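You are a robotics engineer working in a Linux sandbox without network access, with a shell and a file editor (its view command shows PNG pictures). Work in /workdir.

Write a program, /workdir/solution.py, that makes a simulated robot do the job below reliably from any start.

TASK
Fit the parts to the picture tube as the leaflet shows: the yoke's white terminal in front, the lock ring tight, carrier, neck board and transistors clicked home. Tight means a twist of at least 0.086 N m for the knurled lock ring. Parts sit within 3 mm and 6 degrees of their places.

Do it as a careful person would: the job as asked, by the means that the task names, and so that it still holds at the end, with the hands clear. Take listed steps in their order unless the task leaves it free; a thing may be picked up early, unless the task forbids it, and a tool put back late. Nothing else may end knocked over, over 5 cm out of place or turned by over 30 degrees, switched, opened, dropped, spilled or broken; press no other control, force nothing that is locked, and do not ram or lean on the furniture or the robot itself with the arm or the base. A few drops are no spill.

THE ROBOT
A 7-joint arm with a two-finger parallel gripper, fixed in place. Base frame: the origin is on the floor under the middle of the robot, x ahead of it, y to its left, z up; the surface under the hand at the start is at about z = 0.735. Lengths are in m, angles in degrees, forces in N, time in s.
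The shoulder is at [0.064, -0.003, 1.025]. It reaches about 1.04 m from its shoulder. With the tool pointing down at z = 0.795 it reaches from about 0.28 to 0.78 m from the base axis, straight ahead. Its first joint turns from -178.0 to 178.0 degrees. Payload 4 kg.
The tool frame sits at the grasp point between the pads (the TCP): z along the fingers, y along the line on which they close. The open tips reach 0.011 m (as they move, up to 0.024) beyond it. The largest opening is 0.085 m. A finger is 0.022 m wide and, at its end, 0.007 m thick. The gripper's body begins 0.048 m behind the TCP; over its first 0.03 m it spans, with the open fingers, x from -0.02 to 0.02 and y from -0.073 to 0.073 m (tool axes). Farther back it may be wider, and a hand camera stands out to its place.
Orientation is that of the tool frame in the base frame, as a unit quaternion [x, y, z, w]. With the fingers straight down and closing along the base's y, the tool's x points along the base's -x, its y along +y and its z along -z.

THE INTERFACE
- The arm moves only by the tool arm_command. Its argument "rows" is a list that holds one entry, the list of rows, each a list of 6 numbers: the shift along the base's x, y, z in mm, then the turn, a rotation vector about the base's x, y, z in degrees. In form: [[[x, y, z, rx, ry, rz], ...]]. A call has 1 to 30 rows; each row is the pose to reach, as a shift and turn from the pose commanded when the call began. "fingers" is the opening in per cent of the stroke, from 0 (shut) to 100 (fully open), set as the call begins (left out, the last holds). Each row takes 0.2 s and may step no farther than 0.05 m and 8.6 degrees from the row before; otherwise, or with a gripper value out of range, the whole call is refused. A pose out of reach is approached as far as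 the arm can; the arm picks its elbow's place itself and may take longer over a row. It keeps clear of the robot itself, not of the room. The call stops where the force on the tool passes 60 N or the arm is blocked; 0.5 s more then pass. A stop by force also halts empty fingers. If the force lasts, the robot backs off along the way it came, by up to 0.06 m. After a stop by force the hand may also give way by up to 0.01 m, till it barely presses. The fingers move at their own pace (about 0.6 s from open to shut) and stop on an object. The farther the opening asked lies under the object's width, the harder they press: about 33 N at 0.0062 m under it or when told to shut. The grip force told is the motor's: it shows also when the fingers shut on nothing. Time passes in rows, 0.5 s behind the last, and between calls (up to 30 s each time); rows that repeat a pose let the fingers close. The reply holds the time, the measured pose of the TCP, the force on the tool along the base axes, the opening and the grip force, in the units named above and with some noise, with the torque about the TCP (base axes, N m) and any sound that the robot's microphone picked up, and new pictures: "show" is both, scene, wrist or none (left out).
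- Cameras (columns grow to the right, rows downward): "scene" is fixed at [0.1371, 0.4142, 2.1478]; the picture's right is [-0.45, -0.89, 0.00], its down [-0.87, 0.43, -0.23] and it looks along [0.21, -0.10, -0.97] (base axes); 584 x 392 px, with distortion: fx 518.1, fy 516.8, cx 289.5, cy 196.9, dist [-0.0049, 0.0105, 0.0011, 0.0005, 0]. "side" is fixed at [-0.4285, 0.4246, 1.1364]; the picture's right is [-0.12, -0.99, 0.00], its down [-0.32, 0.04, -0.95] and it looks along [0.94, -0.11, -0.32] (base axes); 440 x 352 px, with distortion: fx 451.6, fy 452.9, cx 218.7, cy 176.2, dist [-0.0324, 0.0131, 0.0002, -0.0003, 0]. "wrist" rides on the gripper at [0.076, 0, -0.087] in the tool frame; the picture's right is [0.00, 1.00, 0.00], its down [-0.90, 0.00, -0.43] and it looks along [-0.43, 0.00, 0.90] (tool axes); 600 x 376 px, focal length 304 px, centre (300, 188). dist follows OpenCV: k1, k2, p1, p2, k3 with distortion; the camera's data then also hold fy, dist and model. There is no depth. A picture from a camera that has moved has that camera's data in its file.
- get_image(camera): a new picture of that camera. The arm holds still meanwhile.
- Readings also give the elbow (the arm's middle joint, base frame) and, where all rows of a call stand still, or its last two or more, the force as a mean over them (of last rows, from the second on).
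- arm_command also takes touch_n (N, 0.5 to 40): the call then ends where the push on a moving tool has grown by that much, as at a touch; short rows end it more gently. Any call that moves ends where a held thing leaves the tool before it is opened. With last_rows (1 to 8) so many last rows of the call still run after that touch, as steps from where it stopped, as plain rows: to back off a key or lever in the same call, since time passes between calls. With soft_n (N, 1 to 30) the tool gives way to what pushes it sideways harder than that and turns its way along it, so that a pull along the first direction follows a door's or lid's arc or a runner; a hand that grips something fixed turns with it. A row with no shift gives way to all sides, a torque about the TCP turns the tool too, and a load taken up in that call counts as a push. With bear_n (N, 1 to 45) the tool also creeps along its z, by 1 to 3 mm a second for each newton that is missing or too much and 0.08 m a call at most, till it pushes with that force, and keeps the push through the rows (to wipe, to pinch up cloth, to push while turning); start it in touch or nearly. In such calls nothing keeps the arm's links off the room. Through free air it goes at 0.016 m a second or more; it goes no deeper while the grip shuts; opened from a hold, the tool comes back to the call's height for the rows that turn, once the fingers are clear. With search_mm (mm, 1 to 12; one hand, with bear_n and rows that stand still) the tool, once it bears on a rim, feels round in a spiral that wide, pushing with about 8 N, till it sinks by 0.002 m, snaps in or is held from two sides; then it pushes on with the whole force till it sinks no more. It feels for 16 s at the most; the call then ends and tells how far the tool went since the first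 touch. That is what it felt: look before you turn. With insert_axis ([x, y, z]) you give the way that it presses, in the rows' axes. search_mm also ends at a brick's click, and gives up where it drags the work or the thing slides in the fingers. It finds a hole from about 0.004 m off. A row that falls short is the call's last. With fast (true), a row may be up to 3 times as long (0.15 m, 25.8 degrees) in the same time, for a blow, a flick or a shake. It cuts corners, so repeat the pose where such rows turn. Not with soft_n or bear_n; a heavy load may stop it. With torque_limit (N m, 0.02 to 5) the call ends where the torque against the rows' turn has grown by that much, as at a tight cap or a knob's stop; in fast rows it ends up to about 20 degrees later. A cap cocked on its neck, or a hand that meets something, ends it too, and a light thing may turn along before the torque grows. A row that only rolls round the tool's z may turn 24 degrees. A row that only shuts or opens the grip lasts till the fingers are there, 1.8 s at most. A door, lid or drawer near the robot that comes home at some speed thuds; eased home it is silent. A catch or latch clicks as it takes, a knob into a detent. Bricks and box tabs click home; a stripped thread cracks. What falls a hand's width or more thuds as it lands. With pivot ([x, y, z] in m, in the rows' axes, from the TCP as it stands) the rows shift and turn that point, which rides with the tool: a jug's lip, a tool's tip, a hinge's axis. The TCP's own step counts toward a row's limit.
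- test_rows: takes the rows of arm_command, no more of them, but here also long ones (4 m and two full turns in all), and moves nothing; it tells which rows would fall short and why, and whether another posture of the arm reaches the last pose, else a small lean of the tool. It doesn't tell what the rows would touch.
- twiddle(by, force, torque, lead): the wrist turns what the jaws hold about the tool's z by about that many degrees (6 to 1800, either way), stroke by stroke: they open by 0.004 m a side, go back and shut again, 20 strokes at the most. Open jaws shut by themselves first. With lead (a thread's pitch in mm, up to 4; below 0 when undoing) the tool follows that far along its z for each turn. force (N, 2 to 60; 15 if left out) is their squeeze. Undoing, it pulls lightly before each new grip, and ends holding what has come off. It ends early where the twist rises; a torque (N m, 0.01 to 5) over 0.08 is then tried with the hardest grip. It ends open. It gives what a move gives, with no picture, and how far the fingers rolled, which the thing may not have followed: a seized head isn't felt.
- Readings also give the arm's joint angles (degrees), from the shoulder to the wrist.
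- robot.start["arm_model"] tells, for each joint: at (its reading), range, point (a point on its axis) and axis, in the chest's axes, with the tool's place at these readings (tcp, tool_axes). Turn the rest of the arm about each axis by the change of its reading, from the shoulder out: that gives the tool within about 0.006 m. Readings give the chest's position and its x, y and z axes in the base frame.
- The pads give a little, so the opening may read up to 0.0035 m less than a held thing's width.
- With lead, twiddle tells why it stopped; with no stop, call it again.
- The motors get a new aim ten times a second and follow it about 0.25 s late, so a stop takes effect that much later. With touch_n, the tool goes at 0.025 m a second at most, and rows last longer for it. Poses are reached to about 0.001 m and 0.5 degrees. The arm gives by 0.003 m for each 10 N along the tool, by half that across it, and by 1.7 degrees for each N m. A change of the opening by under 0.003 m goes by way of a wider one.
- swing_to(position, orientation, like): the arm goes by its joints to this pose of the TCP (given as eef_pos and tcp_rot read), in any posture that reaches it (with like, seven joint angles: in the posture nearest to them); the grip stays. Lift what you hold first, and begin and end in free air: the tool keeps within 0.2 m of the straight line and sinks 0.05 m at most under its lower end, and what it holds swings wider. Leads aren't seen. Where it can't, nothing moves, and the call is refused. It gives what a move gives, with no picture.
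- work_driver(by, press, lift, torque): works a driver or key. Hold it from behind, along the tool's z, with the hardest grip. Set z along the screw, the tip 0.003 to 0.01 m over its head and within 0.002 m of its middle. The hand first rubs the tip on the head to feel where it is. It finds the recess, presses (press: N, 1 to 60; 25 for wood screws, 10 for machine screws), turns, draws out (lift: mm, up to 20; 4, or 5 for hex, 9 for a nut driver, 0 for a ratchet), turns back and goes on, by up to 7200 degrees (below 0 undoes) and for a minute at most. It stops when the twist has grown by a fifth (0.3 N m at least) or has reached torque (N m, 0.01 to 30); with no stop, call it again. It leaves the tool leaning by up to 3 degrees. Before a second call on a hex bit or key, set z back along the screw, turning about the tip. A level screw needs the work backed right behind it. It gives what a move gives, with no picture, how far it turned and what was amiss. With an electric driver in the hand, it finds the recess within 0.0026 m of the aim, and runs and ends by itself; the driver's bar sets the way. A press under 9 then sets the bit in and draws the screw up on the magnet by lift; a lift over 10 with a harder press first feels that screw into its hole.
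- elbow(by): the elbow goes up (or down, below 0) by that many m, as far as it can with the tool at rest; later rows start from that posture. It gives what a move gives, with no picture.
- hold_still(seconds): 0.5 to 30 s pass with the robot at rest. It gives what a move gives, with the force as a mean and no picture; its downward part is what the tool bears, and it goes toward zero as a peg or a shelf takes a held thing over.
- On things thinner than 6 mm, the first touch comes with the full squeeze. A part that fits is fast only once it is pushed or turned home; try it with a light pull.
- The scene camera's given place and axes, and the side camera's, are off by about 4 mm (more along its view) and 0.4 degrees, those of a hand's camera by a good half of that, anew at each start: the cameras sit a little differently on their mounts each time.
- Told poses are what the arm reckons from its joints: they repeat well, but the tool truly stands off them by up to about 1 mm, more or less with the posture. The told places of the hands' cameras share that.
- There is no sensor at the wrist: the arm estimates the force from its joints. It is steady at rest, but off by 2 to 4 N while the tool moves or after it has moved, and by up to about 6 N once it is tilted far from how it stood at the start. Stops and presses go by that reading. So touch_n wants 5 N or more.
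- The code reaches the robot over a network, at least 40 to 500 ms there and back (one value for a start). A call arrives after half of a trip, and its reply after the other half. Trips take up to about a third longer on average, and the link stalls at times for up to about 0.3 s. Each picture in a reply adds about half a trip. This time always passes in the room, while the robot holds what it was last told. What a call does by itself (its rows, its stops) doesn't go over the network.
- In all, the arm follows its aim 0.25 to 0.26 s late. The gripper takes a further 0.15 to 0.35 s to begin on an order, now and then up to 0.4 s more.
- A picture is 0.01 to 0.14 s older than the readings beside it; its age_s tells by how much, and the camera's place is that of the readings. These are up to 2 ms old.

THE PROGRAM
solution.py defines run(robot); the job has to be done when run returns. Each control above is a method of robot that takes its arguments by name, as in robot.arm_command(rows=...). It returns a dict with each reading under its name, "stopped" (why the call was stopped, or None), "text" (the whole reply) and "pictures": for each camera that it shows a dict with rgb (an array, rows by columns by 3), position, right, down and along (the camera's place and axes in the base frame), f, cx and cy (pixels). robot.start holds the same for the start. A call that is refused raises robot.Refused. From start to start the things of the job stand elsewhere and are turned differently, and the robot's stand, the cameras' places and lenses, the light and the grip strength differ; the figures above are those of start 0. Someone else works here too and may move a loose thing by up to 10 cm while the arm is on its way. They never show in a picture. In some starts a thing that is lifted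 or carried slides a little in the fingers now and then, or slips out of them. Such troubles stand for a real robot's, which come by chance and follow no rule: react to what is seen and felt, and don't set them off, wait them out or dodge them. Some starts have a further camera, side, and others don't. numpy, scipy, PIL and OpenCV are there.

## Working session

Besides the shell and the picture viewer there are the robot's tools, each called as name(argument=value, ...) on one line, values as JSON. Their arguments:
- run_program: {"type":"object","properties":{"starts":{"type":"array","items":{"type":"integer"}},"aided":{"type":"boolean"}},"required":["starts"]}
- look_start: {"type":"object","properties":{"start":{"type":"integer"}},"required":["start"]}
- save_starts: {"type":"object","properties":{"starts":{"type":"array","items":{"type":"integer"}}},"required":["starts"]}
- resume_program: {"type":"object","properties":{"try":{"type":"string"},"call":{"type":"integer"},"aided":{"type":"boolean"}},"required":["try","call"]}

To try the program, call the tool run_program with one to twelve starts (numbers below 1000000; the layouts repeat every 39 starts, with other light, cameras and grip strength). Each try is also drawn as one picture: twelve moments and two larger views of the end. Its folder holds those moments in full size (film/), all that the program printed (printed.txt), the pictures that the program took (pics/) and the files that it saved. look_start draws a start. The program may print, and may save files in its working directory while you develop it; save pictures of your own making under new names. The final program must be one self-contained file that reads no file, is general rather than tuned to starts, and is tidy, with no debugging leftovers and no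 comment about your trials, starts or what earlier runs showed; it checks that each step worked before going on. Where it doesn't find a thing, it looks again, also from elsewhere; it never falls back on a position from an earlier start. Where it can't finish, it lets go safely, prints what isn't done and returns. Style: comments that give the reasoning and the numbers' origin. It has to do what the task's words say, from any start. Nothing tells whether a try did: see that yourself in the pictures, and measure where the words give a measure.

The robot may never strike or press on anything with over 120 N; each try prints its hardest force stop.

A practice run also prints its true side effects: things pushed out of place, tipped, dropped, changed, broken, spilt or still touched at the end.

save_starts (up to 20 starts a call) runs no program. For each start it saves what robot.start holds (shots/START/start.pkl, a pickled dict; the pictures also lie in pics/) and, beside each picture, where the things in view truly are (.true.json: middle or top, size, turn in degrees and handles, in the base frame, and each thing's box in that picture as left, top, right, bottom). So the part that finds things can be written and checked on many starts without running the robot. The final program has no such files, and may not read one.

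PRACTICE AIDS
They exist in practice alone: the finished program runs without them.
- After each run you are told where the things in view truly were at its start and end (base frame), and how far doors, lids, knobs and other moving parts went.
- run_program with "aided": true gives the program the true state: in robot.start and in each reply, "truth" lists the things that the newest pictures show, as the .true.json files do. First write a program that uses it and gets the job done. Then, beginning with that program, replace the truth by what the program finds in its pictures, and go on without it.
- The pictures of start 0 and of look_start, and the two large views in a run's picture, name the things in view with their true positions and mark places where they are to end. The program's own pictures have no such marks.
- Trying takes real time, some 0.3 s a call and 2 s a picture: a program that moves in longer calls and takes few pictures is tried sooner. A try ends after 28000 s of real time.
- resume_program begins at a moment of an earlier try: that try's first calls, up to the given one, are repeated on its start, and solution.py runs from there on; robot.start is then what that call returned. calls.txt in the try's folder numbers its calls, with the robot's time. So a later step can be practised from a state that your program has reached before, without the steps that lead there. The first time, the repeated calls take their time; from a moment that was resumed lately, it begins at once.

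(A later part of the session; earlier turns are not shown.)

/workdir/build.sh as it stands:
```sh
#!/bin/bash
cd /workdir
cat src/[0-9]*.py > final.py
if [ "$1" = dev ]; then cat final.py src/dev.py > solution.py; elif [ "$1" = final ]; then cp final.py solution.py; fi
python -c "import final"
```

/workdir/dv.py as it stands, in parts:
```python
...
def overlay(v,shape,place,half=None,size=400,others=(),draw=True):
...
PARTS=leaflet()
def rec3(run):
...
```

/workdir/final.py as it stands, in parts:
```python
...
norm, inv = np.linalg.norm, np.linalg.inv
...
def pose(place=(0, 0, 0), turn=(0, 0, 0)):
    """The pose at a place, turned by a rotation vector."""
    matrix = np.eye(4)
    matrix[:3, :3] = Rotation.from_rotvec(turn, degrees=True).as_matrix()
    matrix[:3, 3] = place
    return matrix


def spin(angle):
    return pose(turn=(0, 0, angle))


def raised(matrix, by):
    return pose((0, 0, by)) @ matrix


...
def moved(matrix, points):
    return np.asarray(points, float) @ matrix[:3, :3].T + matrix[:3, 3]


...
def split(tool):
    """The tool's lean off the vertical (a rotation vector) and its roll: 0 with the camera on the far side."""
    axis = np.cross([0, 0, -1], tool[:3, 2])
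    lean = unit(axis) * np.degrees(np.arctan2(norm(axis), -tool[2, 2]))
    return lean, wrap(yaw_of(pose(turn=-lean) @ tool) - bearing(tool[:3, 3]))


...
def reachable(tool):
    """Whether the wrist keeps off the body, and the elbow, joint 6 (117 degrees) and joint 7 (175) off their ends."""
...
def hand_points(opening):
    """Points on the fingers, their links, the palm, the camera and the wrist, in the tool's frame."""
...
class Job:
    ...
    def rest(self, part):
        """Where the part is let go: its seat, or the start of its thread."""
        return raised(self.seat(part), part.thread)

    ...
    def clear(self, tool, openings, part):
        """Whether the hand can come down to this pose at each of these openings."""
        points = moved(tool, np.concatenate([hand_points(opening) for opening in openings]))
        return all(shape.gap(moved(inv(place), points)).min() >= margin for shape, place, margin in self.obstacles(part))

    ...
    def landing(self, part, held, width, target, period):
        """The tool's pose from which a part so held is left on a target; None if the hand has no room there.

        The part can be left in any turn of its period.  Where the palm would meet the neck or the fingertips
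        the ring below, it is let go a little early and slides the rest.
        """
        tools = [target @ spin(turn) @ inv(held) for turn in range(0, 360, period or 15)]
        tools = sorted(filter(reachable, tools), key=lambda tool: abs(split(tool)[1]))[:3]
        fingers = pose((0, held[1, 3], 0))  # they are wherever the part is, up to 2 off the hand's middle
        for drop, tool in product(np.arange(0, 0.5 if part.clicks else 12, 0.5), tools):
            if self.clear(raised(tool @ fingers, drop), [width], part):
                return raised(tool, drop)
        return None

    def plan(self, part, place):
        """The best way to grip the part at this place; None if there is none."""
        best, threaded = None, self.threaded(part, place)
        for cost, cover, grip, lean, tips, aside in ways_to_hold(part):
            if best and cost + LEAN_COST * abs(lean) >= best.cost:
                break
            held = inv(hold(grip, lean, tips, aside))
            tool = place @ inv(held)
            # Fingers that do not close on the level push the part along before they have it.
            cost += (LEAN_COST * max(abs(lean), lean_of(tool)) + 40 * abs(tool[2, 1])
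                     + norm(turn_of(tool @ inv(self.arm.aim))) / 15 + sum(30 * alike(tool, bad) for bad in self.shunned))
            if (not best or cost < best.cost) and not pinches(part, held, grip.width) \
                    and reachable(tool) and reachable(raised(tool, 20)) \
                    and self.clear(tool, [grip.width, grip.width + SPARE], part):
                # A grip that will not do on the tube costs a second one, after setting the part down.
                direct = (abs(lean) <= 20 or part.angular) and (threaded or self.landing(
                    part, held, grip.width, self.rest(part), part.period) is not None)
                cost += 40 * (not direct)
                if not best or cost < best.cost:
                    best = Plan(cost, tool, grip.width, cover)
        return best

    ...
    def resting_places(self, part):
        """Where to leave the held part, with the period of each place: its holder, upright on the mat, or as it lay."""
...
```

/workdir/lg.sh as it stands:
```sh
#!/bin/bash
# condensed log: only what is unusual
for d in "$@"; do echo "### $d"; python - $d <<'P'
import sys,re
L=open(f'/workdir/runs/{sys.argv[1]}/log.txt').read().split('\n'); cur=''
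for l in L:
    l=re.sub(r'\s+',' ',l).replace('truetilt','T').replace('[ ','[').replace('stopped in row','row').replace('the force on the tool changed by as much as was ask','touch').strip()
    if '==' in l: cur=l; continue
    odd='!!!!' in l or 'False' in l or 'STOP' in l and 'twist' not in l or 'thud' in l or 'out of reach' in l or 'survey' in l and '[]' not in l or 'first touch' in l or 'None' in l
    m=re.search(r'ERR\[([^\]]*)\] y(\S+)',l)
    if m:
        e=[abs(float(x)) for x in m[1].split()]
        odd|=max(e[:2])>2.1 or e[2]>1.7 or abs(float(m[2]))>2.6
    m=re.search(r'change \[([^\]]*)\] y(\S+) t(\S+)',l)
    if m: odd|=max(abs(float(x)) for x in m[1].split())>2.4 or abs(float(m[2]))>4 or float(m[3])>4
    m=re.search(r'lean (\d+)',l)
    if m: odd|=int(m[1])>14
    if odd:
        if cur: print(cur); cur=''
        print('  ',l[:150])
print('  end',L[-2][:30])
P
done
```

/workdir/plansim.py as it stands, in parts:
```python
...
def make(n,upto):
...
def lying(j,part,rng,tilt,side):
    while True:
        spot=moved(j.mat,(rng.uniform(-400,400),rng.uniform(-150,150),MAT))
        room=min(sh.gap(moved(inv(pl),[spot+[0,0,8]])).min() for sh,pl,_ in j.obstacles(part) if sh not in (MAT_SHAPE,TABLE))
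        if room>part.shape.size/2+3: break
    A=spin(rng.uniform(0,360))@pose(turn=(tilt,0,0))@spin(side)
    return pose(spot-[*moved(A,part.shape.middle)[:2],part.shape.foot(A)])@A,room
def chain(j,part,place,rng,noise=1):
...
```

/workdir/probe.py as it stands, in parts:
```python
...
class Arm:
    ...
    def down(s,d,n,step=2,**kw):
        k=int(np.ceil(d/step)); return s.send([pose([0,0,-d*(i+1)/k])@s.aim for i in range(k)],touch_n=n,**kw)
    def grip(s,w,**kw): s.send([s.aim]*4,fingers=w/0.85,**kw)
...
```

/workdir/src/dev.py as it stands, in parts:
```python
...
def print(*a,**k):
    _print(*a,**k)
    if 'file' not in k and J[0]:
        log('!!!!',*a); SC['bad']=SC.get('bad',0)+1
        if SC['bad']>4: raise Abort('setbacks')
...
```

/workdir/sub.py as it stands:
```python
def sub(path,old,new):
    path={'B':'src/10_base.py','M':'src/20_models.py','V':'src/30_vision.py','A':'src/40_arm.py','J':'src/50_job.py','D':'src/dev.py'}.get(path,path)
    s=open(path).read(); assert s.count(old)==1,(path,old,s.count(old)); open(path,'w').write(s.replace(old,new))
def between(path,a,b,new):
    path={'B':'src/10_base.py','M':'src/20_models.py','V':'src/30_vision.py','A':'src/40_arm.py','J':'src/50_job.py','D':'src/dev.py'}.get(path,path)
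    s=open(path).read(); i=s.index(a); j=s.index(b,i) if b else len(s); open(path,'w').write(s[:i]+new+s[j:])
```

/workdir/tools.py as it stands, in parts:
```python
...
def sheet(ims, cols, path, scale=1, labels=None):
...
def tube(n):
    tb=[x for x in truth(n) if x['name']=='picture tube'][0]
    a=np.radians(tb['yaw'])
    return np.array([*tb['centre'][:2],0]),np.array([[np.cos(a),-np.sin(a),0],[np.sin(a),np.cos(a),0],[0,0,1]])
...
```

```bash
cd /workdir; cat > tmp/e.py <<'EOF'
from sub import *
sub('J','''                # A grip that will not do on the tube costs a second one, after setting the part down.
                direct = (abs(lean) <= 20 or part.angular) and (threaded or self.landing(
                    part, held, grip.width, self.rest(part), part.period) is not None)
                cost += 40 * (not direct)
''','''                # A grip that will not do on the tube costs a second one, and a third if it can't stand the part up.
                direct = (abs(lean) <= 20 or part.angular) and (threaded or self.landing(
                    part, held, grip.width, self.rest(part), part.period) is not None)
                stands = abs(lean) <= 60 and moved(inv(held), hand_points(grip.width))[:, 2].min() > 1.4
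                cost += 0 if direct else 40 if stands else 80
''')
EOF
PYTHONPATH=. python tmp/e.py; ./build.sh dev; for a in "0 103 0" "1 90 0" "2 100 0" "15 90 0"; do echo "== $a"; python plansim.py $a 12 | cut -d' ' -f4- | tr '\n' ';'; echo; done
```

```text
== 0 103 0
w46l52i52c6 down t0z746 | w46l0i0c10 OK;w46l46i60c6 down t0z746 | w46l0i0c10 OK;w46l52i52c6 down t0z746 | w46l0i0c10 OK;w46l46i60c6 down t0z746 | w46l0i0c10 OK;w46l50i52c6 down t0z746 | w46l0i0c10 OK;w46l50i52c6 down t0z746 | w46l0i0c10 OK;w46l51i52c6 down t0z746 | w46l0i0c10 OK;w46l12i90c5 down t101z781 | w46l45i60c6 down t0z746 | w46l0i0c10 OK;w46l51i52c6 down t0z746 | w46l0i0c10 OK;w46l11i90c5 down t101z780 | w46l38i60c6 down t0z746 | w46l0i0c10 OK;w46l51i52c6 down t0z746 | w46l0i0c10 OK;w46l55i52c6 down t0z746 | w46l0i0c10 OK;
== 1 90 0
w41l29i60c4 down t89z763 | w41l44i45c5 down t89z763 | w41l44i45c5 down t89z763 | w41l43i45c5 down t88z763 | LOOP;w41l44i45c5 down t89z763 | w41l45i45c5 down t90z763 | w41l43i45c5 down t88z763 | w41l44i45c5 down t89z763 | LOOP;w41l47i45c3 down t0z746 | w34l0i0c8 OK;w41l44i45c5 down t0z746 | w34l0i0c8 OK;w41l44i45c5 down t0z746 | w34l0i0c8 OK;w41l45i45c5 down t0z746 | w34l0i0c8 OK;w41l44i45c5 down t0z746 | w34l0i0c8 OK;w41l45i45c5 down t0z746 | w34l0i0c8 OK;w41l36i52c5 down t0z746 | w34l0i0c8 OK;NOPLAN;w41l46i45c5 down t0z746 | w34l0i0c8 OK;w41l14i75c4 down t89z763 | w41l46i45c5 down t0z746 | w34l0i0c8 OK;
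== 2 100 0
w29l47i52c6 OK;w29l10i90c7 down t100z767 | w29l47i52c6 OK;w29l48i52c6 OK;w29l39i60c8 OK;w29l44i60c3 OK;w29l47i52c6 OK;w29l43i60c5 OK;w29l26i75c7 down t101z768 | w29l49i52c6 OK;w29l47i52c6 OK;w29l48i52c6 OK;w29l42i60c8 OK;w29l26i75c4 down t101z767 | w29l49i52c6 OK;
== 15 90 0
w14l44i45c7 OK;w14l2i90c6 down t90z752 | w14l44i45c7 OK;w14l45i45c7 OK;w14l44i45c7 down t0z752 | w12l0i0c14 OK;w14l39i52c6 down t0z752 | w12l0i0c14 OK;w14l44i45c7 OK;w14l45i45c7 OK;w14l36i52c8 OK;w14l2i90c8 down t88z752 | w14l45i45c7 OK;w14l38i52c6 OK;w14l2i90c6 down t88z752 | w14l28i60c9 down t88z752 | w14l28i60c4 down t87z752 | w14l43i45c7 OK;w14l44i45c7 OK;
```

```bash
cd /workdir; cat > tmp/d.py <<'EOF'
from plansim import *
rng=np.random.default_rng(1)
for n in rng.choice(39,12)[:1]:
    j=make(n,1); part=j.parts[1]; j.strays.add(part)
    pl,room=lying(j,part,rng,90,0)
    print(chain(j,part,pl,rng))
    print(j.held, moved(inv(j.held), hand_points(j.width))[:, 2].min())
    for tg,per in list(j.resting_places(part))[:3]:
        tools_=[tg@spin(t)@inv(j.held) for t in range(0,360,15)]
        print([int(reachable(t)) for t in tools_],[round(split(t)[1]) for t in tools_], [j.clear(raised(t,3),[j.width],part) for t in tools_ if reachable(t)])
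EOF
PYTHONPATH=. python tmp/d.py
```

```text
Traceback (most recent call last):
  File "/workdir/tmp/d.py", line 1, in <module>
    from plansim import *
  File "/workdir/plansim.py", line 1, in <module>
    from dv import *
  File "/workdir/dv.py", line 1, in <module>
    from final import *
  File "/workdir/final.py", line 14, in <module>
    import cv2
ModuleNotFoundError: No module named 'cv2'
```

```bash
cd /workdir; echo $PYTHONPATH; PYTHONPATH=.:$PYTHONPATH python tmp/d.py
```

```text
['w41l29i60c4 down t89z763', 'w41l44i45c5 down t89z763', 'w41l44i45c5 down t89z763', 'w41l43i45c5 down t88z763', 'LOOP']
[[ 0.    0.71 -0.71  9.56]
 [ 1.   -0.    0.   -3.4 ]
 [-0.   -0.71 -0.71 26.27]
 [ 0.    0.    0.    1.  ]] 1.5000000000000284
[1, 1, 1, 1, 1, 1, 1, 0, 0, 0, 0, 0, 1, 1, 1, 1, 1, 1, 1, 1, 1, 1, 1, 1] [45, 60, 75, 89, 104, 119, 135, 150, 165, -179, -164, -148, -133, -118, -102, -87, -72, -57, -42, -28, -13, 1, 16, 31] [True, True, True, True, True, True, True, True, True, True, True, True, True, False, False, False, False, False, False]
[1, 1, 1, 1, 1, 1, 1, 0, 0, 0, 0, 0, 1, 1, 1, 1, 1, 1, 1, 1, 1, 1, 1, 1] [48, 63, 77, 92, 107, 122, 137, 153, 168, -177, -161, -146, -130, -115, -100, -84, -69, -55, -40, -25, -10, 4, 19, 33] [False, True, True, True, True, True, True, True, True, True, True, True, True, False, False, False, False, False, False]
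[1, 1, 1, 1, 1, 1, 1, 0, 0, 0, 0, 0, 1, 1, 1, 1, 1, 1, 1, 1, 1, 1, 1, 1] [42, 57, 72, 87, 102, 117, 132, 147, 162, 178, -167, -151, -136, -121, -105, -90, -75, -60, -45, -31, -16, -1, 13, 28] [True, True, True, True, True, True, True, True, True, True, True, True, True, False, False, False, False, False, False]
```

```bash
cd /workdir; cat > tmp/e.py <<'EOF'
from sub import *
sub('J','''        tools = sorted(filter(reachable, tools), key=lambda tool: abs(split(tool)[1]))[:3]
''','''        tools = sorted(filter(reachable, tools), key=lambda tool: abs(split(tool)[1]))
        tools = tools[:3] if target[2, 3] > 800 else tools  # only down on the mat does one side have more room
''')
EOF
PYTHONPATH=. python tmp/e.py; ./build.sh dev; for a in "1 90 0" ; do echo "== $a"; python plansim.py $a 12 | cut -d' ' -f4- | tr '\n' ';'; echo; done
```

```text
== 1 90 0
w41l29i60c4 down t0z746 | w34l0i0c8 OK;w41l32i60c4 down t0z746 | w34l0i0c8 OK;NOPLAN;w41l44i45c5 down t0z746 | w34l0i0c8 OK;w41l31i60c4 down t0z746 | w34l0i0c8 OK;w41l44i45c5 down t0z746 | w34l0i0c8 OK;w41l30i60c4 down t0z746 | w34l0i0c8 OK;w41l31i60c4 down t0z746 | w34l0i0c8 OK;w41l13i75c4 down t88z763 | w41l45i45c5 down t0z746 | w34l0i0c8 OK;w41l45i45c5 down t0z746 | w34l0i0c8 OK;w41l2i90c4 down t88z763 | w41l43i45c5 down t0z746 | w34l0i0c8 OK;w41l45i45c5 down t0z746 | w34l0i0c8 OK;
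```

run_program(starts=[45,49,84,88,90,95], aided=true)

```text
start 45: the program ran to its end; ended at 890 s after 303 calls; force stops 0; side effects: none; picture: runs/026_start45/film.png
truly, at the start (base frame, m): picture tube middle [0.443, 0.345, 0.848], turned -45.0 degrees; deflection yoke middle [0.518, 0.157, 0.769], turned -80.0 degrees; yoke clamp middle [0.724, 0.262, 0.749], turned 166.0 degrees; black magnet ring middle [0.249, 0.588, 0.765], turned -45.0 degrees; black magnet ring middle [0.235, 0.475, 0.765], turned -45.0 degrees; white spacer ring middle [0.136, 0.574, 0.765], turned -45.0 degrees; red magnet ring middle [0.348, 0.489, 0.765], turned -45.0 degrees; red magnet ring middle [0.185, 0.525, 0.765], turned -45.0 degrees; white spacer ring middle [0.298, 0.539, 0.765], turned -45.0 degrees; blue magnet ring middle [0.284, 0.426, 0.765], turned -45.0 degrees; blue magnet ring middle [0.199, 0.638, 0.765], turned -45.0 degrees; ring carrier middle [0.59, 0.113, 0.767], turned -45.0 degrees; knurled lock ring middle [0.665, 0.187, 0.751], turned -45.0 degrees; neck board middle [0.755, 0.112, 0.757], turned 121.0 degrees; red gun transistor middle [0.679, 0.064, 0.765], turned -45.0 degrees; green gun transistor middle [0.625, 0.01, 0.765], turned -45.0 degrees
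truly, at the end (base frame, m): picture tube middle [0.443, 0.345, 0.848], turned -45.0 degrees; deflection yoke middle [0.443, 0.345, 0.861], turned -45.0 degrees; yoke clamp middle [0.446, 0.342, 0.889], turned -43.0 degrees; black magnet ring middle [0.443, 0.344, 0.9], turned -57.0 degrees; black magnet ring middle [0.444, 0.344, 0.903], turned -44.0 degrees; white spacer ring middle [0.444, 0.344, 0.906], turned -44.0 degrees; red magnet ring middle [0.443, 0.345, 0.912], turned -45.0 degrees; red magnet ring middle [0.444, 0.344, 0.909], turned -45.0 degrees; white spacer ring middle [0.444, 0.344, 0.915], turned -45.0 degrees; blue magnet ring middle [0.443, 0.345, 0.918], turned -45.0 degrees; blue magnet ring middle [0.443, 0.345, 0.921], turned -45.0 degrees; ring carrier middle [0.443, 0.345, 0.915], turned 45.0 degrees; knurled lock ring middle [0.443, 0.345, 0.927], turned -56.0 degrees; neck board middle [0.443, 0.345, 0.953], turned -45.0 degrees; red gun transistor middle [0.423, 0.356, 0.968], turned -45.0 degrees; green gun transistor middle [0.439, 0.34, 0.968], turned 135.0 degrees
clamp: a pose was out of reach
black magnet ring: it does not sit right

start 49: the program ran to its end; ended at 841 s after 289 calls; force stops 0; side effects: none; picture: runs/026_start49/film.png
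truly, at the start (base frame, m): picture tube middle [0.507, -0.02, 0.848], turned -90.0 degrees; deflection yoke middle [0.427, -0.205, 0.769], turned -125.0 degrees; yoke clamp middle [0.393, -0.453, 0.75], turned 38.0 degrees; black magnet ring middle [0.542, 0.29, 0.765], turned -90.0 degrees; black magnet ring middle [0.452, 0.22, 0.765], turned -90.0 degrees; white spacer ring middle [0.452, 0.36, 0.765], turned -90.0 degrees; red magnet ring middle [0.542, 0.15, 0.765], turned -90.0 degrees; red magnet ring middle [0.452, 0.29, 0.765], turned -90.0 degrees; white spacer ring middle [0.542, 0.22, 0.765], turned -90.0 degrees; blue magnet ring middle [0.452, 0.15, 0.765], turned -90.0 degrees; blue magnet ring middle [0.542, 0.36, 0.765], turned -90.0 degrees; ring carrier middle [0.447, -0.288, 0.767], turned -90.0 degrees; knurled lock ring middle [0.565, -0.285, 0.751], turned 172.0 degrees; neck board middle [0.552, -0.385, 0.757], turned -90.0 degrees; red gun transistor middle [0.475, -0.385, 0.765], turned -90.0 degrees; green gun transistor middle [0.399, -0.385, 0.765], turned -90.0 degrees
truly, at the end (base frame, m): picture tube middle [0.507, -0.02, 0.848], turned -90.0 degrees; deflection yoke middle [0.507, -0.02, 0.861], turned -90.0 degrees; yoke clamp middle [0.508, -0.024, 0.889], turned -89.0 degrees; black magnet ring middle [0.507, -0.021, 0.9], turned -90.0 degrees; black magnet ring middle [0.507, -0.02, 0.903], turned -90.0 degrees; white spacer ring middle [0.507, -0.021, 0.906], turned -91.0 degrees; red magnet ring middle [0.507, -0.02, 0.909], turned -90.0 degrees; red magnet ring middle [0.507, -0.02, 0.912], turned -90.0 degrees; white spacer ring middle [0.507, -0.02, 0.915], turned -90.0 degrees; blue magnet ring middle [0.507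, -0.021, 0.921], turned -92.0 degrees; blue magnet ring middle [0.507, -0.021, 0.918], turned -91.0 degrees; ring carrier middle [0.507, -0.02, 0.915], turned 0.0 degrees; knurled lock ring middle [0.507, -0.02, 0.927], turned 163.0 degrees; neck board middle [0.507, -0.02, 0.953], turned -90.0 degrees; red gun transistor middle [0.501, 0.002, 0.968], turned 90.0 degrees; green gun transistor middle [0.501, -0.02, 0.968], turned 90.0 degrees

start 84: the program ran to its end; ended at 948 s after 291 calls; force stops 0; side effects: none; picture: runs/026_start84/film.png
truly, at the start (base frame, m): picture tube middle [0.443, 0.345, 0.848], turned -45.0 degrees; deflection yoke middle [0.518, 0.157, 0.769], turned -80.0 degrees; yoke clamp middle [0.724, 0.262, 0.749], turned 166.0 degrees; black magnet ring middle [0.249, 0.588, 0.765], turned -45.0 degrees; black magnet ring middle [0.235, 0.475, 0.765], turned -45.0 degrees; white spacer ring middle [0.136, 0.574, 0.765], turned -45.0 degrees; red magnet ring middle [0.348, 0.489, 0.765], turned -45.0 degrees; red magnet ring middle [0.185, 0.525, 0.765], turned -45.0 degrees; white spacer ring middle [0.298, 0.539, 0.765], turned -45.0 degrees; blue magnet ring middle [0.284, 0.426, 0.765], turned -45.0 degrees; blue magnet ring middle [0.199, 0.638, 0.765], turned -45.0 degrees; ring carrier middle [0.59, 0.113, 0.767], turned -45.0 degrees; knurled lock ring middle [0.665, 0.187, 0.751], turned -45.0 degrees; neck board middle [0.755, 0.112, 0.757], turned 121.0 degrees; red gun transistor middle [0.679, 0.064, 0.765], turned -45.0 degrees; green gun transistor middle [0.625, 0.01, 0.765], turned -45.0 degrees
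truly, at the end (base frame, m): picture tube middle [0.443, 0.345, 0.848], turned -45.0 degrees; deflection yoke middle [0.443, 0.345, 0.861], turned -45.0 degrees; yoke clamp middle [0.446, 0.342, 0.889], turned -45.0 degrees; black magnet ring middle [0.443, 0.345, 0.9], turned -45.0 degrees; black magnet ring middle [0.443, 0.345, 0.903], turned -45.0 degrees; white spacer ring middle [0.444, 0.345, 0.906], turned 45.0 degrees; red magnet ring middle [0.443, 0.345, 0.909], turned -45.0 degrees; red magnet ring middle [0.443, 0.345, 0.912], turned -45.0 degrees; white spacer ring middle [0.443, 0.345, 0.915], turned -45.0 degrees; blue magnet ring middle [0.443, 0.345, 0.918], turned -45.0 degrees; blue magnet ring middle [0.443, 0.345, 0.921], turned -45.0 degrees; ring carrier middle [0.443, 0.345, 0.915], turned 45.0 degrees; knurled lock ring middle [0.443, 0.345, 0.927], turned -58.0 degrees; neck board middle [0.443, 0.345, 0.953], turned -45.0 degrees; red gun transistor middle [0.424, 0.356, 0.968], turned -45.0 degrees; green gun transistor middle [0.439, 0.34, 0.968], turned 135.0 degrees
clamp: it needs a new grip

start 88: the program ran to its end; ended at 955 s after 300 calls; force stops 0; side effects: none; picture: runs/026_start88/film.png
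truly, at the start (base frame, m): picture tube middle [0.507, -0.02, 0.848], turned -90.0 degrees; deflection yoke middle [0.427, -0.205, 0.769], turned -125.0 degrees; yoke clamp middle [0.393, -0.453, 0.75], turned 38.0 degrees; black magnet ring middle [0.542, 0.29, 0.765], turned -90.0 degrees; black magnet ring middle [0.452, 0.22, 0.765], turned -90.0 degrees; white spacer ring middle [0.452, 0.36, 0.765], turned -90.0 degrees; red magnet ring middle [0.542, 0.15, 0.765], turned -90.0 degrees; red magnet ring middle [0.452, 0.29, 0.765], turned -90.0 degrees; white spacer ring middle [0.542, 0.22, 0.765], turned -90.0 degrees; blue magnet ring middle [0.452, 0.15, 0.765], turned -90.0 degrees; blue magnet ring middle [0.542, 0.36, 0.765], turned -90.0 degrees; ring carrier middle [0.447, -0.288, 0.767], turned -90.0 degrees; knurled lock ring middle [0.565, -0.285, 0.751], turned 172.0 degrees; neck board middle [0.552, -0.385, 0.757], turned -90.0 degrees; red gun transistor middle [0.475, -0.385, 0.765], turned -90.0 degrees; green gun transistor middle [0.399, -0.385, 0.765], turned -90.0 degrees
truly, at the end (base frame, m): picture tube middle [0.507, -0.02, 0.848], turned -90.0 degrees; deflection yoke middle [0.507, -0.02, 0.861], turned -91.0 degrees; yoke clamp middle [0.507, -0.023, 0.889], turned -89.0 degrees; black magnet ring middle [0.507, -0.02, 0.9], turned -90.0 degrees; black magnet ring middle [0.507, -0.02, 0.903], turned -89.0 degrees; white spacer ring middle [0.507, -0.02, 0.906], turned -90.0 degrees; red magnet ring middle [0.507, -0.02, 0.912], turned -90.0 degrees; red magnet ring middle [0.507, -0.02, 0.909], turned -90.0 degrees; white spacer ring middle [0.507, -0.02, 0.915], turned -90.0 degrees; blue magnet ring middle [0.507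, -0.02, 0.921], turned -90.0 degrees; blue magnet ring middle [0.507, -0.02, 0.918], turned -90.0 degrees; ring carrier middle [0.507, -0.02, 0.915], turned 0.0 degrees; knurled lock ring middle [0.507, -0.02, 0.927], turned 164.0 degrees; neck board middle [0.507, -0.02, 0.953], turned -90.0 degrees; red gun transistor middle [0.501, 0.002, 0.968], turned -90.0 degrees; green gun transistor middle [0.501, -0.02, 0.97], turned 90.0 degrees
blue transistor: the fingers did not close on it

start 90: the program ran to its end; ended at 842 s after 276 calls; force stops 0; side effects: none; picture: runs/026_start90/film.png
truly, at the start (base frame, m): picture tube middle [0.443, 0.415, 0.848], turned -45.0 degrees; deflection yoke middle [0.518, 0.228, 0.769], turned -80.0 degrees; yoke clamp middle [0.607, 0.018, 0.751], turned 107.0 degrees; black magnet ring middle [0.249, 0.659, 0.765], turned -45.0 degrees; black magnet ring middle [0.235, 0.546, 0.765], turned -45.0 degrees; white spacer ring middle [0.136, 0.645, 0.765], turned -45.0 degrees; red magnet ring middle [0.348, 0.56, 0.765], turned -45.0 degrees; red magnet ring middle [0.185, 0.595, 0.765], turned -45.0 degrees; white spacer ring middle [0.298, 0.61, 0.765], turned -45.0 degrees; blue magnet ring middle [0.284, 0.497, 0.765], turned -45.0 degrees; blue magnet ring middle [0.199, 0.709, 0.765], turned -45.0 degrees; ring carrier middle [0.59, 0.183, 0.767], turned -45.0 degrees; knurled lock ring middle [0.653, 0.249, 0.751], turned 45.0 degrees; neck board middle [0.733, 0.189, 0.757], turned -45.0 degrees; red gun transistor middle [0.679, 0.135, 0.765], turned -45.0 degrees; green gun transistor middle [0.625, 0.081, 0.765], turned -45.0 degrees
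truly, at the end (base frame, m): picture tube middle [0.443, 0.415, 0.848], turned -45.0 degrees; deflection yoke middle [0.443, 0.416, 0.861], turned -45.0 degrees; yoke clamp middle [0.446, 0.413, 0.889], turned -45.0 degrees; black magnet ring middle [0.443, 0.416, 0.9], turned -45.0 degrees; black magnet ring middle [0.443, 0.415, 0.903], turned -45.0 degrees; white spacer ring middle [0.443, 0.415, 0.915], turned -28.0 degrees; red magnet ring middle [0.443, 0.415, 0.912], turned -46.0 degrees; red magnet ring middle [0.443, 0.416, 0.909], turned -45.0 degrees; white spacer ring middle [0.444, 0.416, 0.906], turned -45.0 degrees; blue magnet ring middle [0.444, 0.416, 0.921], turned -46.0 degrees; blue magnet ring middle [0.444, 0.415, 0.918], turned -45.0 degrees; ring carrier middle [0.443, 0.415, 0.915], turned 45.0 degrees; knurled lock ring middle [0.443, 0.415, 0.927], turned 26.0 degrees; neck board middle [0.443, 0.415, 0.953], turned -45.0 degrees; red gun transistor middle [0.423, 0.427, 0.968], turned 135.0 degrees; green gun transistor middle [0.439, 0.411, 0.968], turned -45.0 degrees

start 95: the program ran to its end; ended at 855 s after 253 calls; force stops 0; side effects: crt neck board is still touched; picture: runs/026_start95/film.png
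truly, at the start (base frame, m): picture tube middle [0.523, 0.395, 0.848], turned -44.0 degrees; deflection yoke middle [0.6, 0.209, 0.769], turned -79.0 degrees; yoke clamp middle [0.705, 0.343, 0.751], turned 99.0 degrees; black magnet ring middle [0.326, 0.637, 0.765], turned -44.0 degrees; black magnet ring middle [0.313, 0.524, 0.765], turned -44.0 degrees; white spacer ring middle [0.213, 0.621, 0.765], turned -44.0 degrees; red magnet ring middle [0.426, 0.539, 0.765], turned -44.0 degrees; red magnet ring middle [0.263, 0.572, 0.765], turned -44.0 degrees; white spacer ring middle [0.376, 0.588, 0.765], turned -44.0 degrees; blue magnet ring middle [0.363, 0.475, 0.765], turned -44.0 degrees; blue magnet ring middle [0.276, 0.686, 0.765], turned -44.0 degrees; ring carrier middle [0.673, 0.165, 0.767], turned -44.0 degrees; knurled lock ring middle [0.747, 0.24, 0.751], turned -44.0 degrees; neck board middle [0.823, 0.168, 0.757], turned 85.0 degrees; red gun transistor middle [0.762, 0.118, 0.765], turned -44.0 degrees; green gun transistor middle [0.709, 0.063, 0.765], turned -44.0 degrees
truly, at the end (base frame, m): picture tube middle [0.523, 0.395, 0.848], turned -44.0 degrees; deflection yoke middle [0.523, 0.395, 0.861], turned -45.0 degrees; yoke clamp middle [0.527, 0.393, 0.889], turned -45.0 degrees; black magnet ring middle [0.523, 0.396, 0.9], turned -44.0 degrees; black magnet ring middle [0.523, 0.396, 0.903], turned -44.0 degrees; white spacer ring middle [0.523, 0.395, 0.906], turned 46.0 degrees; red magnet ring middle [0.523, 0.395, 0.912], turned -45.0 degrees; red magnet ring middle [0.523, 0.395, 0.909], turned -45.0 degrees; white spacer ring middle [0.523, 0.395, 0.915], turned -45.0 degrees; blue magnet ring middle [0.523, 0.396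, 0.921], turned -44.0 degrees; blue magnet ring middle [0.524, 0.395, 0.918], turned -44.0 degrees; ring carrier middle [0.523, 0.395, 0.915], turned 46.0 degrees; knurled lock ring middle [0.523, 0.395, 0.929], turned -41.0 degrees; neck board middle [0.522, 0.395, 0.974], turned -44.0 degrees; red gun transistor middle [0.762, 0.118, 0.765], turned -44.0 degrees; green gun transistor middle [0.709, 0.063, 0.765], turned -44.0 degrees
lock ring: the fingers did not close on it
neck board: it needs a new grip
ABORT time
```

```bash
cd /workdir; ./lg.sh 026_start45 026_start84 026_start88 026_start90 | cut -c1-170
```

```text
### 026_start45
102.0 == clamp
   102.0 plan c99 w34 lean 15 roll 2 inpart [10.6 4.7 26.8] y-156.0 t37.0 0.6s
   109.7 locate#12 1 10 [260. 139.7 742.2] y-144.7 t28.4 0.61 [0.32, 0.58, 0.7, 0.69, 0.71, 0.22] ERR[-0.5 -2.1 11.2] y4.3 T 32
   117.5 locate#13 2 6 [259. 139.1 742.1] y-146.9 t31.6 0.65 [0.18, 0.69, 0.7, 0.64, 0.7, 0.15] ERR[-1.4 -2.7 11.1] y2.1 T 32
   146.6 > out of reach, approached as far as the arm can: row 7 (row 7: joint 6 at its end (1 is at the shoulder); short by 0.007 m and 4.0 degrees)
   149.0 > out of reach, approached as far as the arm can: row 2 (row 2: joint 6 at its end (1 is at the shoulder); short by 0.007 m and 4.0 degrees)
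   149.0 !!!! clamp: a pose was out of reach
   150.4 in_hand#14 True change [-1.1 1.2 -3. ] y-3.1 t4.3 [0.34, 0.56] ERR[-0.4 0.1 1.3] y-0.9 T 1
   152.2 in_hand#15 True change [0.3 0.2 0. ] y0.0 t0.7 [0.61, 0.63] ERR[-0.9 0.4 2.8] y-0.8 T 5
   161.1 in_hand#16 True change [-0.3 -0.1 0.2] y-0.0 t0.2 [0.57, 0.56] ERR[-1.1 0.2 3.4] y-0.8 T 5
175.7 == carrier
   205.8 > STOP row 30: touch w 28.8 F [2.1, 1.3, 2.2] at [-0.2 -1. 945.5]
249.2 == black magnet ring
   293.1 inspect#30 False [0. 0. -0.] y13.0 t0.0 [0.43, 0.43] ERR[-0.7 0.7 -0. ] y0.0 T 0
   293.1 !!!! black magnet ring: it does not sit right
752.5 == red transistor
   784.8 in_hand#66 True change [0. 2.9 -0. ] y-0.7 t0.4 [0.55, 0.55] ERR[-0.3 -0.5 -1.4] y-0.0 T 1
854.1 == blue transistor
   879.6 > STOP row 11: touch w 12.1 F [-0.7, -1.1, 2.6] at [21.3 -7.4 989.9]
  end  889.7 end; real 1308
### 026_start84
105.6 == clamp
   105.6 plan c100 w34 lean 16 roll 1 inpart [10.6 4.7 26.8] y-156.0 t37.0 0.6s
   113.6 locate#12 1 10 [260.1 138.4 743.1] y-147.9 t30.6 0.6 [0.33, 0.51, 0.65, 0.64, 0.7, 0.21] ERR[-0.3 -3.4 12.1] y1.1 T 32
   121.7 locate#13 2 6 [260.2 138.7 744.7] y-149.1 t32.0 0.57 [0.21, 0.62, 0.62, 0.56, 0.62, 0.16] ERR[-0.2 -3.2 13.7] y-0.1 T 32
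   150.0 > out of reach, approached as far as the arm can: row 7 (row 7: joint 6 at its end (1 is at the shoulder); short by 0.006 m and 3.0 degrees)
   154.9 in_hand#14 True change [-0.6 0.6 -0.3] y-0.5 t9.4 [0.2, 0.3] ERR[-0.1 -0.2 2.2] y-0.6 T 1
   156.7 in_hand#15 True change [-0.1 0.1 -0. ] y0.0 t0.0 [0.23, 0.23] ERR[-0.2 -0.1 5.8] y-0.8 T 10
   171.1 in_hand#16 False change [0. 0. 0.] y-0.0 t0.0 [0.17, 0.21] ERR[-0.2 0.3 3.3] y-0.7 T 6
   188.2 in_hand#17 True change [1.9 -0.9 0.5] y1.0 t0.2 [0.54, 0.61] ERR[-0.4 0.2 3.8] y0.8 T 6
   197.1 > STOP row 26: touch w 32.4 F [-0.8, 1.0, -0.2] at [157.5 -141.6 776.2]
   200.7 !!!! clamp: it needs a new grip
284.8 == black magnet ring
   315.1 > STOP row 22: touch w 42.1 F [-0.9, 0.7, -0.4] at [0.1 -0.3 947.9]
   317.8 in_hand#27 True change [-0.2 0.3 -0.6] y0.1 t15.9 [0.36, 0.77] ERR[-0.7 -0.7 7.1] y-0.3 T 15
   324.2 > STOP row 9: touche w 42.1 F [-1.1, 0.3, -0.3] at [0.1 -5.2 947. ]
   332.3 > the tool went since the first touch: [-0.0011, -0.0004, -0.0309]
   332.3 > STOP row 3: it sank and bears again, or is held from two sides; w 42.1 F [-0.3, -0.4, 0.0] at [-0.6 -6.2 916.1]
  end  948.4 end; real 1394
### 026_start88
105.6 == clamp
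   105.6 plan c33 w34 lean 16 roll -45 inpart [1.9 1.4 27.2] y-144.0 t20.0 0.4s
   112.8 locate#12 1 10 [431.6 -119.5 744.7] y129.4 t35.3 0.62 [0.31, 0.33, 0.67, 0.72, 0.23, 0.24] ERR[-3.6 -2.7 13.7] y1.4 T 35
   123.1 locate#13 2 6 [431.6 -119.5 744.6] y129.4 t35.2 0.66 [0.17, 0.71, 0.71, 0.39, 0.7, 0.13] ERR[-3.6 -2.6 13.6] y1.4 T 35
   123.1 plan c33 w34 lean 20 roll 137 inpart [2.5 1.8 26.9] y36.0 t15.0 0.3s
   131.5 locate#14 1 10 [432. -119.3 743.3] y128.4 t34.9 0.54 [0.63, 0.63, 0.53, 0.64, 0.23, 0.23] ERR[-3.3 -2.4 12.3] y0.4 T 35
   131.5 locate#14 3 6 [431.6 -119.4 744.7] y129.3 t35.4 0.64 [0.19, 0.67, 0.67, 0.62, 0.67, 0.11] ERR[-3.6 -2.5 13.7] y1.3 T 35
   131.5 plan c29 w34 lean 21 roll 137 inpart [2.5 1.8 26.9] y36.0 t15.0 0.2s
175.5 == carrier
   207.3 > STOP row 30: touch w 28.8 F [-0.2, -0.3, 3.5] at [-0.3 1.4 945.6]
701.7 == neck board
   738.9 > STOP row 13: touch w 52.0 F [-1.0, 0.0, 0.8] at [0.4 0.9 965.8]
747.4 == red transistor
   753.2 locate#59 1 10 [364.7 -34.2 752. ] y179.9 t0.0 0.67 [0.67] ERR[-0.3 -2.2 0. ] y-0.1 T 0
   781.5 in_hand#61 True change [-0.9 -2.9 0. ] y-0.2 t0.2 [0.52, 0.52] ERR[-0.6 0.6 -0.1] y-0.2 T 0
   791.1 in_hand#62 True change [0.4 2.8 0. ] y-0.0 t0.3 [0.54, 0.55] ERR[-0.3 -0.1 -0.5] y0.1 T 0
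805.5 == green transistor
   852.9 > STOP row 11: touch w 12.0 F [0.8, -0.1, -2.9] at [0.5 -4.4 992. ]
   861.3 inspect#67 True [0. 0. 0.] y-0.1 t0.0 [0.63, 0.64] ERR[-0.1 -0.4 -2.5] y0.1 T 1
861.3 == blue transistor
   876.9 !!!! blue transistor: the fingers did not close on it
   941.7 > STOP row 11: touch w 12.0 F [1.4, -2.4, -0.1] at [21.4 -4.2 993.8]
   943.9 > the tool went since the first touch: [0.0, 0.0001, -0.0011]
   943.9 > STOP row 3: it sank and bears again, or is held from two sides; w 12.0 F [-0.4, -1.1, 3.9] at [21.3 -4.6 991.4]
  end  954.5 end; real 1318
### 026_start90
503.3 == lock ring
   525.2 in_hand#51 True change [-0.8 0.4 -2.9] y-0.0 t1.0 [0.37, 0.48] ERR[-0.3 -1.1 -0.1] y-0.2 T 0
  end  841.7 end; real 1240
```

```bash
cd /workdir; grep -A80 "== lock ring" runs/026_start95/log.txt | cut -c1-190
```

```text
 597.2 == lock ring
 597.2   plan c4 w42 lean 5 roll 26 inpart [-1.4 -1.4 25.5] y45.0 t5.0 0.1s
 601.8   locate#63 1 10 [267.3  45.  745.7] y44.5 t0.0 0.65 [0.65] ERR[-1.5  0.9 -0.3] y0.5 truetilt 0
 601.8   plan c4 w42 lean 5 roll 26 inpart [-1.4 -1.4 25.5] y45.0 t5.0 0.1s
 611.5   release at - F [1.3, -2.1, 0.0]
 615.1 !!!! lock ring: the fingers did not close on it
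 629.3 stock: missing [] 17s
 629.3   plan c13 w42 lean 15 roll 25 inpart [-2.1 -2.1 26.7] y45.0 t15.0 0.2s
 650.2   locate#67 1 10 [283.2  96.2 746. ] y44.5 t0.0 0.68 [0.68] ERR[-1.4  0.7  0. ] y0.5 truetilt 0
 650.2   plan c13 w42 lean 15 roll 25 inpart [-2.1 -2.1 26.7] y45.0 t15.0 0.2s
 664.7   fetched w 41.9 J [ 20  71  13  32 -21  65  35]
 668.8   in_hand#68 True change [ 0.1 -0.1  0.1] y-0.0 t0.8 [0.57, 0.58] ERR[ 0.1 -1.6 -0.4] y-0.3 truetilt 0
 677.0   release at [-0.2 -0.7  5.7] y44.7 t0.2 F [-1.9, -1.8, -2.5]
 681.8   inspect#69 True [ 0. -0.  6.] y-0.0 t0.0 [0.25, 0.72] ERR[ 0. -0. -0.] y-0.0 truetilt 0
 713.8      > fingers rolled: 360.0
 746.2      > fingers rolled: 360.0
 763.7      > fingers rolled: 0.0
 763.7      > STOP the grip shut on nothing w 22.1 F [0.4, -4.1, 1.2] at [  0.2   3.  959.4]
 774.8      > fingers rolled: 0.0
 774.8      > STOP the twist at the wrist rose to the torque asked for w 34.7 F [0.0, -3.9, 0.8] at [  0.1   3.3 959.9]
 774.8   release at - F [0.0, -3.9, 0.8]
 780.8   inspect#70 True [-0. -0.  0.] y-0.0 t0.0 [0.7, 0.69] ERR[ 0. -0. -2.] y-0.0 truetilt 0
 780.8 == neck board
 780.8   plan c64 w66 lean 15 roll -18 inpart [ 0.   4.6 23.9] y-90.0 t15.0 0.6s
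 786.5   locate#71 1 10 [372.2  46.2 746.2] y129.2 t0.0 0.79 [0.79] ERR[-1.3  1.1  0.2] y0.2 truetilt 0
 786.5   plan c61 w66 lean 15 roll -18 inpart [ 0.   4.6 23.9] y-90.0 t15.0 0.5s
 798.8   fetched w 65.9 J [ 15  70   3  36   2  61 -21]
 803.2   in_hand#72 True change [-1.1  1.3 -0.3] y-0.3 t2.8 [0.69, 0.7] ERR[-0.2  0.1  1. ] y0.0 truetilt 3
 811.8   release at [ 258.4 -116.1 -196.3] y149.5 t0.1 F [1.6, -2.7, 2.1]
 815.2   set down [ 258.4 -116.1  746. ] y149.5 t0.1
 815.2 !!!! neck board: it needs a new grip
 815.2   plan c6 w52 lean 0 roll -88 inpart [ 0.   0.  24.6] y180.0 t0.0 0.0s
 823.0   locate#73 1 10 [ 258.3 -115.3  746. ] y149.6 t0.0 0.75 [0.75] ERR[ 0.1  0.9 -0. ] y0.6 truetilt 0
 823.0   plan c0 w52 lean 0 roll -88 inpart [-0.   0.  24.6] y180.0 t0.0 0.0s
 838.3   fetched w 52.0 J [ 19  52  12  76 -12  54 -79]
 848.7   in_hand#74 True change [-0.6 -0.9 -0.5] y-0.2 t2.3 [0.65, 0.66] ERR[0.  0.9 1.2] y0.6 truetilt 3
 851.6   in_hand#75 True change [ 0.4  0.  -0.2] y0.0 t0.3 [0.64, 0.63] ERR[0.3 0.4 0.1] y0.1 truetilt 1
 854.5 end; real 1503
```

```bash
cd /workdir; sed -n '/^ 249.2 == black/,/== white/p' runs/026_start45/log.txt | cut -c1-170; echo; sed -n '/== green/,$p' runs/026_start88/log.txt | cut -c1-170
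```

```text
 249.2 == black magnet ring
 249.2   plan c0 w42 lean 0 roll -26 inpart [ 0.   0.  19.1] y90.0 t0.0 0.0s
 253.9   locate#25 1 10 [-240.   -55.8  764.2] y0.2 t0.0 0.66 [0.66, 0.66] ERR[-1.  -0.7  0.2] y0.2 truetilt 0
 253.9     turn 1 0 lead 16.0
 253.9   plan c0 w42 lean 0 roll -25 inpart [ 0.   0.  19.1] y90.0 t0.0 0.0s
 265.0   fetched w 42.0 J [ 63  44 -11  92  10  46 -33]
 269.5     turn 1 0 lead 10.3
 269.5   in_hand#26 True change [0.4 0.1 0. ] y-0.0 t0.1 [0.7, 0.71] ERR[-0.6  1.   0.3] y-0.0 truetilt 0
 281.3     turn 1 0 lead 8.7
 281.3   in_hand#27 True change [ 0.3  0.2 -0. ] y-0.0 t0.1 [0.63, 0.63] ERR[-0.4  1.   0.4] y-0.0 truetilt 0
 281.3   release at [0.3 0.2 4.4] y-0.0 t0.2 F [-0.1, -0.2, 2.7]
 286.2     turn 1 -27 lead 0.6
 291.0     turn 2 13 lead 7.0
 293.1     turn 3 13 lead 12.7
 293.1   inspect#30 False [ 0.  0. -0.] y13.0 t0.0 [0.43, 0.43] ERR[-0.7  0.7 -0. ] y0.0 truetilt 0
 293.1 !!!! black magnet ring: it does not sit right
 293.1   plan c36 w42 lean 0 roll 16 inpart [-0.   0.  23.4] y90.0 t0.0 1.7s
 310.9   fetched w 42.0 J [ 34  35 -14  82   9  64   9]
 312.3     turn 1 0 lead 6.2
 312.3   in_hand#31 True change [-0.3  0.3 -0.1] y0.0 t0.6 [0.54, 0.59] ERR[-0.7  0.  -0.1] y-0.8 truetilt 1
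 318.8     turn 1 0 lead 5.8
 318.8   in_hand#32 True change [ 0.8 -0.1 -0. ] y0.0 t0.4 [0.63, 0.62] ERR[-1.   0.4 -0.1] y-0.8 truetilt 1
 318.8   release at [0.4 0.4 1.9] y0.2 t0.6 F [-1.8, 0.8, -1.3]
 323.7     turn 1 0 lead 4.2
 323.7   inspect#33 True [ 0.  0. -0.] y0.0 t0.0 [0.58, 0.6] ERR[-1.4  0.  -0. ] y-1.0 truetilt 0
 323.7 == white spacer

 805.5 == green transistor
 805.5   plan c6 w12 lean 0 roll 138 inpart [-0.  -0.  36.3] y0.0 t0.0 0.0s
 815.6   locate#64 1 10 [ 363.6 -112.   752. ] y179.6 t0.0 0.63 [0.63] ERR[-0.7 -1.7 -0. ] y-0.1 truetilt 0
 815.6   plan c0 w12 lean 0 roll 139 inpart [ 0.   0.  36.3] y0.0 t0.0 0.0s
 829.1   fetched w 12.0 J [-56  44 -12  90  11  47 130]
 841.3   in_hand#65 True change [ 0.   1.7 -0. ] y0.1 t0.2 [0.42, 0.4] ERR[-0.8 -0.5 -0.9] y0.5 truetilt 1
 841.3     track [-0.7  0.1  0. ] y-0.2 t0.0 [0.7]
 843.8   in_hand#66 True change [-0.3 -0.  -0. ] y-0.1 t0.3 [0.48, 0.48] ERR[-0.8 -0.9 -0.7] y0.1 truetilt 1
 843.8     track [-0.   0.1  0. ] y0.1 t0.0 [0.71]
 852.9      > heard: snap
 852.9      > STOP row 11: the force on the tool changed by as much as was ask w 12.0 F [0.8, -0.1, -2.9] at [  0.5  -4.4 992. ]
 852.9   release at [-0.1 -0.   1.3] y-0.1 t0.1 F [0.8, -0.1, -2.9]
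 861.3     track [ 0.3 -0.3  0. ] y0.1 t0.0 [0.63]
 861.3   inspect#67 True [0. 0. 0.] y-0.1 t0.0 [0.63, 0.64] ERR[-0.1 -0.4 -2.5] y0.1 truetilt 1
 861.3 == blue transistor
 861.3   plan c6 w12 lean 0 roll -43 inpart [ 0.   0.  36.3] y180.0 t0.0 0.0s
 867.1   locate#68 1 10 [363.9 -74.9 752. ] y179.7 t0.0 0.65 [0.65] 
 867.1   plan c0 w12 lean 0 roll -44 inpart [ 0.   0.  36.3] y180.0 t0.0 0.0s
 873.3   release at - F [0.5, -1.1, 2.7]
 876.9 !!!! blue transistor: the fingers did not close on it
 897.0   swing J [-49  15   3  88 -23  62  60]
 898.3 stock: missing [] 6s
 898.3   plan c6 w12 lean 0 roll 137 inpart [ 0.   0.  36.3] y0.0 t0.0 0.0s
 912.1   locate#72 1 10 [364.2 -74.1 752. ] y179.6 t0.0 0.62 [0.62] 
 912.1   plan c0 w12 lean 0 roll 136 inpart [-0.  -0.  36.3] y-0.0 t0.0 0.0s
 923.2   fetched w 12.0 J [-51  46  -8  85   8  50 130]
 935.1   in_hand#73 True change [0.5 1.5 0. ] y0.3 t0.2 [0.47, 0.49] 
 935.1     track [-0.3  0.1  0. ] y0.2 t0.0 [0.61]
 941.7      > STOP row 11: the force on the tool changed by as much as was ask w 12.0 F [1.4, -2.4, -0.1] at [ 21.4  -4.2 993.8]
 943.9      > the tool went since the first touch: [0.0, 0.0001, -0.0011]
 943.9      > heard: snap
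 943.9      > STOP row 3: it sank and bears again, or is held from two sides;  w 12.0 F [-0.4, -1.1, 3.9] at [ 21.3  -4.6 991.4]
 943.9   release at [-0.  -0.1  0.1] y-0.0 t0.2 F [-0.4, -1.1, 3.9]
 951.8     track [ 0.3 -0.1  0. ] y-0.2 t0.0 [0.61]
 951.8   inspect#74 True [ 0. -0.  0.] y0.4 t0.0 [0.64, 0.63] 
 954.5 end; real 1318
```

```bash
cd /workdir; grep -n -i -B3 -A3 twiddle runs/026_start95/calls.txt | cut -c1-250; ls runs/026_start95 runs/026_start95/film
```

```text
220-220 685.4 s arm_command
221-221 686.5 s arm_command
222-222 690.8 s arm_command
223:223 713.8 s twiddle
224:224 746.2 s twiddle
225:225 763.7 s twiddle
226:226 774.8 s twiddle
227-227 776.7 s arm_command
228-228 778.2 s arm_command
229-229 779.5 s arm_command
runs/026_start95:
calls.txt
film
film.png
log.txt
pics
printed.txt
rec.pkl
solution.py

runs/026_start95/film:
00_0s.png
01_32s.png
02_76s.png
03_105s.png
04_160s.png
05_224s.png
06_279s.png
07_354s.png
08_443s.png
09_549s.png
10_685s.png
11_855s.png
```

```bash
cd /workdir; sed -n '/== carrier/,/^ 249.2 == black/p' runs/026_start45/log.txt | cut -c1-170; cat > tmp/d.py <<'EOF'
from dv import *
V=rec3('026_start45'); ims=[]
for k in range(21,36):
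    v=V[k]; print(k,v.tag,[(t['centre'],t['yaw']) for t in v.truth if 'black magnet' in t['name'] and t['centre'][2]>0.85])
for k in (23,24,26,27,28,29,30,31,32,33):
    v=V[k]; ims.append(overlay(v,PARTS[3].shape,v.tube@pose((0,0,901)),half=90,size=380,draw=False))
sheet(ims,5,'tmp/a.png',labels=(23,24,26,27,28,29,30,31,32,33))
EOF
python tmp/d.py
```

```text
 175.7 == carrier
 175.7   plan c0 w28.8 lean 0 roll -57 inpart [-0.   0.  50.8] y-45.0 t0.0 0.1s
 180.5   locate#18 1 10 [268.  -59.1 746.1] y45.2 t0.0 0.66 [0.66] ERR[-0.   1.   0.1] y0.2 truetilt 0
 180.5   plan c0 w28.8 lean 0 roll -57 inpart [-0.   0.  50.8] y-45.0 t0.0 0.1s
 192.1   fetched w 28.8 J [ 18  45  11  83 -10  53 -48]
 197.3   in_hand#19 True change [1.8 0.6 0. ] y0.0 t0.3 [0.57, 0.57] ERR[-0.8  0.1  0.1] y0.2 truetilt 0
 205.8      > heard: snap
 205.8      > STOP row 30: the force on the tool changed by as much as was ask w 28.8 F [2.1, 1.3, 2.2] at [ -0.2  -1.  945.5]
 205.8   release at [ 0.2 -0.   0.4] y135.1 t0.2 F [2.1, 1.3, 2.2]
 210.5   inspect#20 True [0. 0. 0.] y0.0 t0.0 [0.56, 0.56] ERR[0. 0. 0.] y0.0 truetilt 0
 210.5 == black magnet ring
 210.5   plan c0 w42 lean 0 roll -28 inpart [-0.   0.  19.1] y90.0 t0.0 0.0s
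 215.4   locate#21 1 10 [-310.2   34.1  764.2] y0.2 t0.0 0.67 [0.66, 0.67] ERR[-1.1 -0.6  0.2] y0.2 truetilt 0
 215.4     turn 1 0 lead 16.5
 215.4   plan c0 w42 lean 0 roll -27 inpart [ 0.   0.  19.1] y90.0 t0.0 0.0s
 227.6   fetched w 42.0 J [ 68  56 -10  64   9  62 -32]
 232.2     turn 1 0 lead 12.3
 232.2   in_hand#22 True change [ 0.3  0.3 -0. ] y0.0 t0.6 [0.73, 0.73] ERR[-0.1  0.   0.2] y0.1 truetilt 1
 244.2     turn 1 0 lead 7.8
 244.2   in_hand#23 True change [-0.2 -0.2 -0.1] y0.0 t0.1 [0.69, 0.69] ERR[-1.1  0.2  0.7] y0.1 truetilt 0
 244.2   release at [-0.4 -0.5  4.7] y0.1 t0.2 F [0.8, 0.5, 1.5]
 249.2     turn 1 0 lead 4.7
 249.2   inspect#24 True [0. 0. 0.] y-0.0 t0.0 [0.64, 0.65] ERR[ 0.  0. -0.] y-0.0 truetilt 0
 249.2 == black magnet ring
21 close_in []
22 line_up [([0.442, 0.345, 0.965], -45.0)]
23 square_up [([0.443, 0.344, 0.904], -45.0)]
24 inspect [([0.443, 0.345, 0.9], -45.0)]
25 close_in [([0.443, 0.345, 0.9], -45.0)]
26 line_up [([0.443, 0.345, 0.9], -45.0), ([0.442, 0.344, 0.964], -45.0)]
27 square_up [([0.443, 0.345, 0.9], -45.0), ([0.443, 0.344, 0.907], -45.0)]
28 inspect [([0.443, 0.345, 0.9], -56.0), ([0.443, 0.344, 0.903], -32.0)]
29 another_view [([0.443, 0.345, 0.9], -56.0), ([0.443, 0.344, 0.903], -32.0)]
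30 inspect [([0.443, 0.345, 0.9], -56.0), ([0.443, 0.344, 0.903], -32.0)]
31 line_up [([0.443, 0.345, 0.9], -57.0), ([0.443, 0.345, 0.903], -44.0)]
32 square_up [([0.443, 0.344, 0.9], -57.0), ([0.444, 0.344, 0.905], -44.0)]
33 inspect [([0.443, 0.344, 0.9], -57.0), ([0.444, 0.344, 0.903], -44.0)]
34 close_in [([0.443, 0.344, 0.9], -57.0), ([0.444, 0.344, 0.903], -44.0)]
35 line_up [([0.443, 0.344, 0.9], -57.0), ([0.444, 0.344, 0.903], -44.0)]
```

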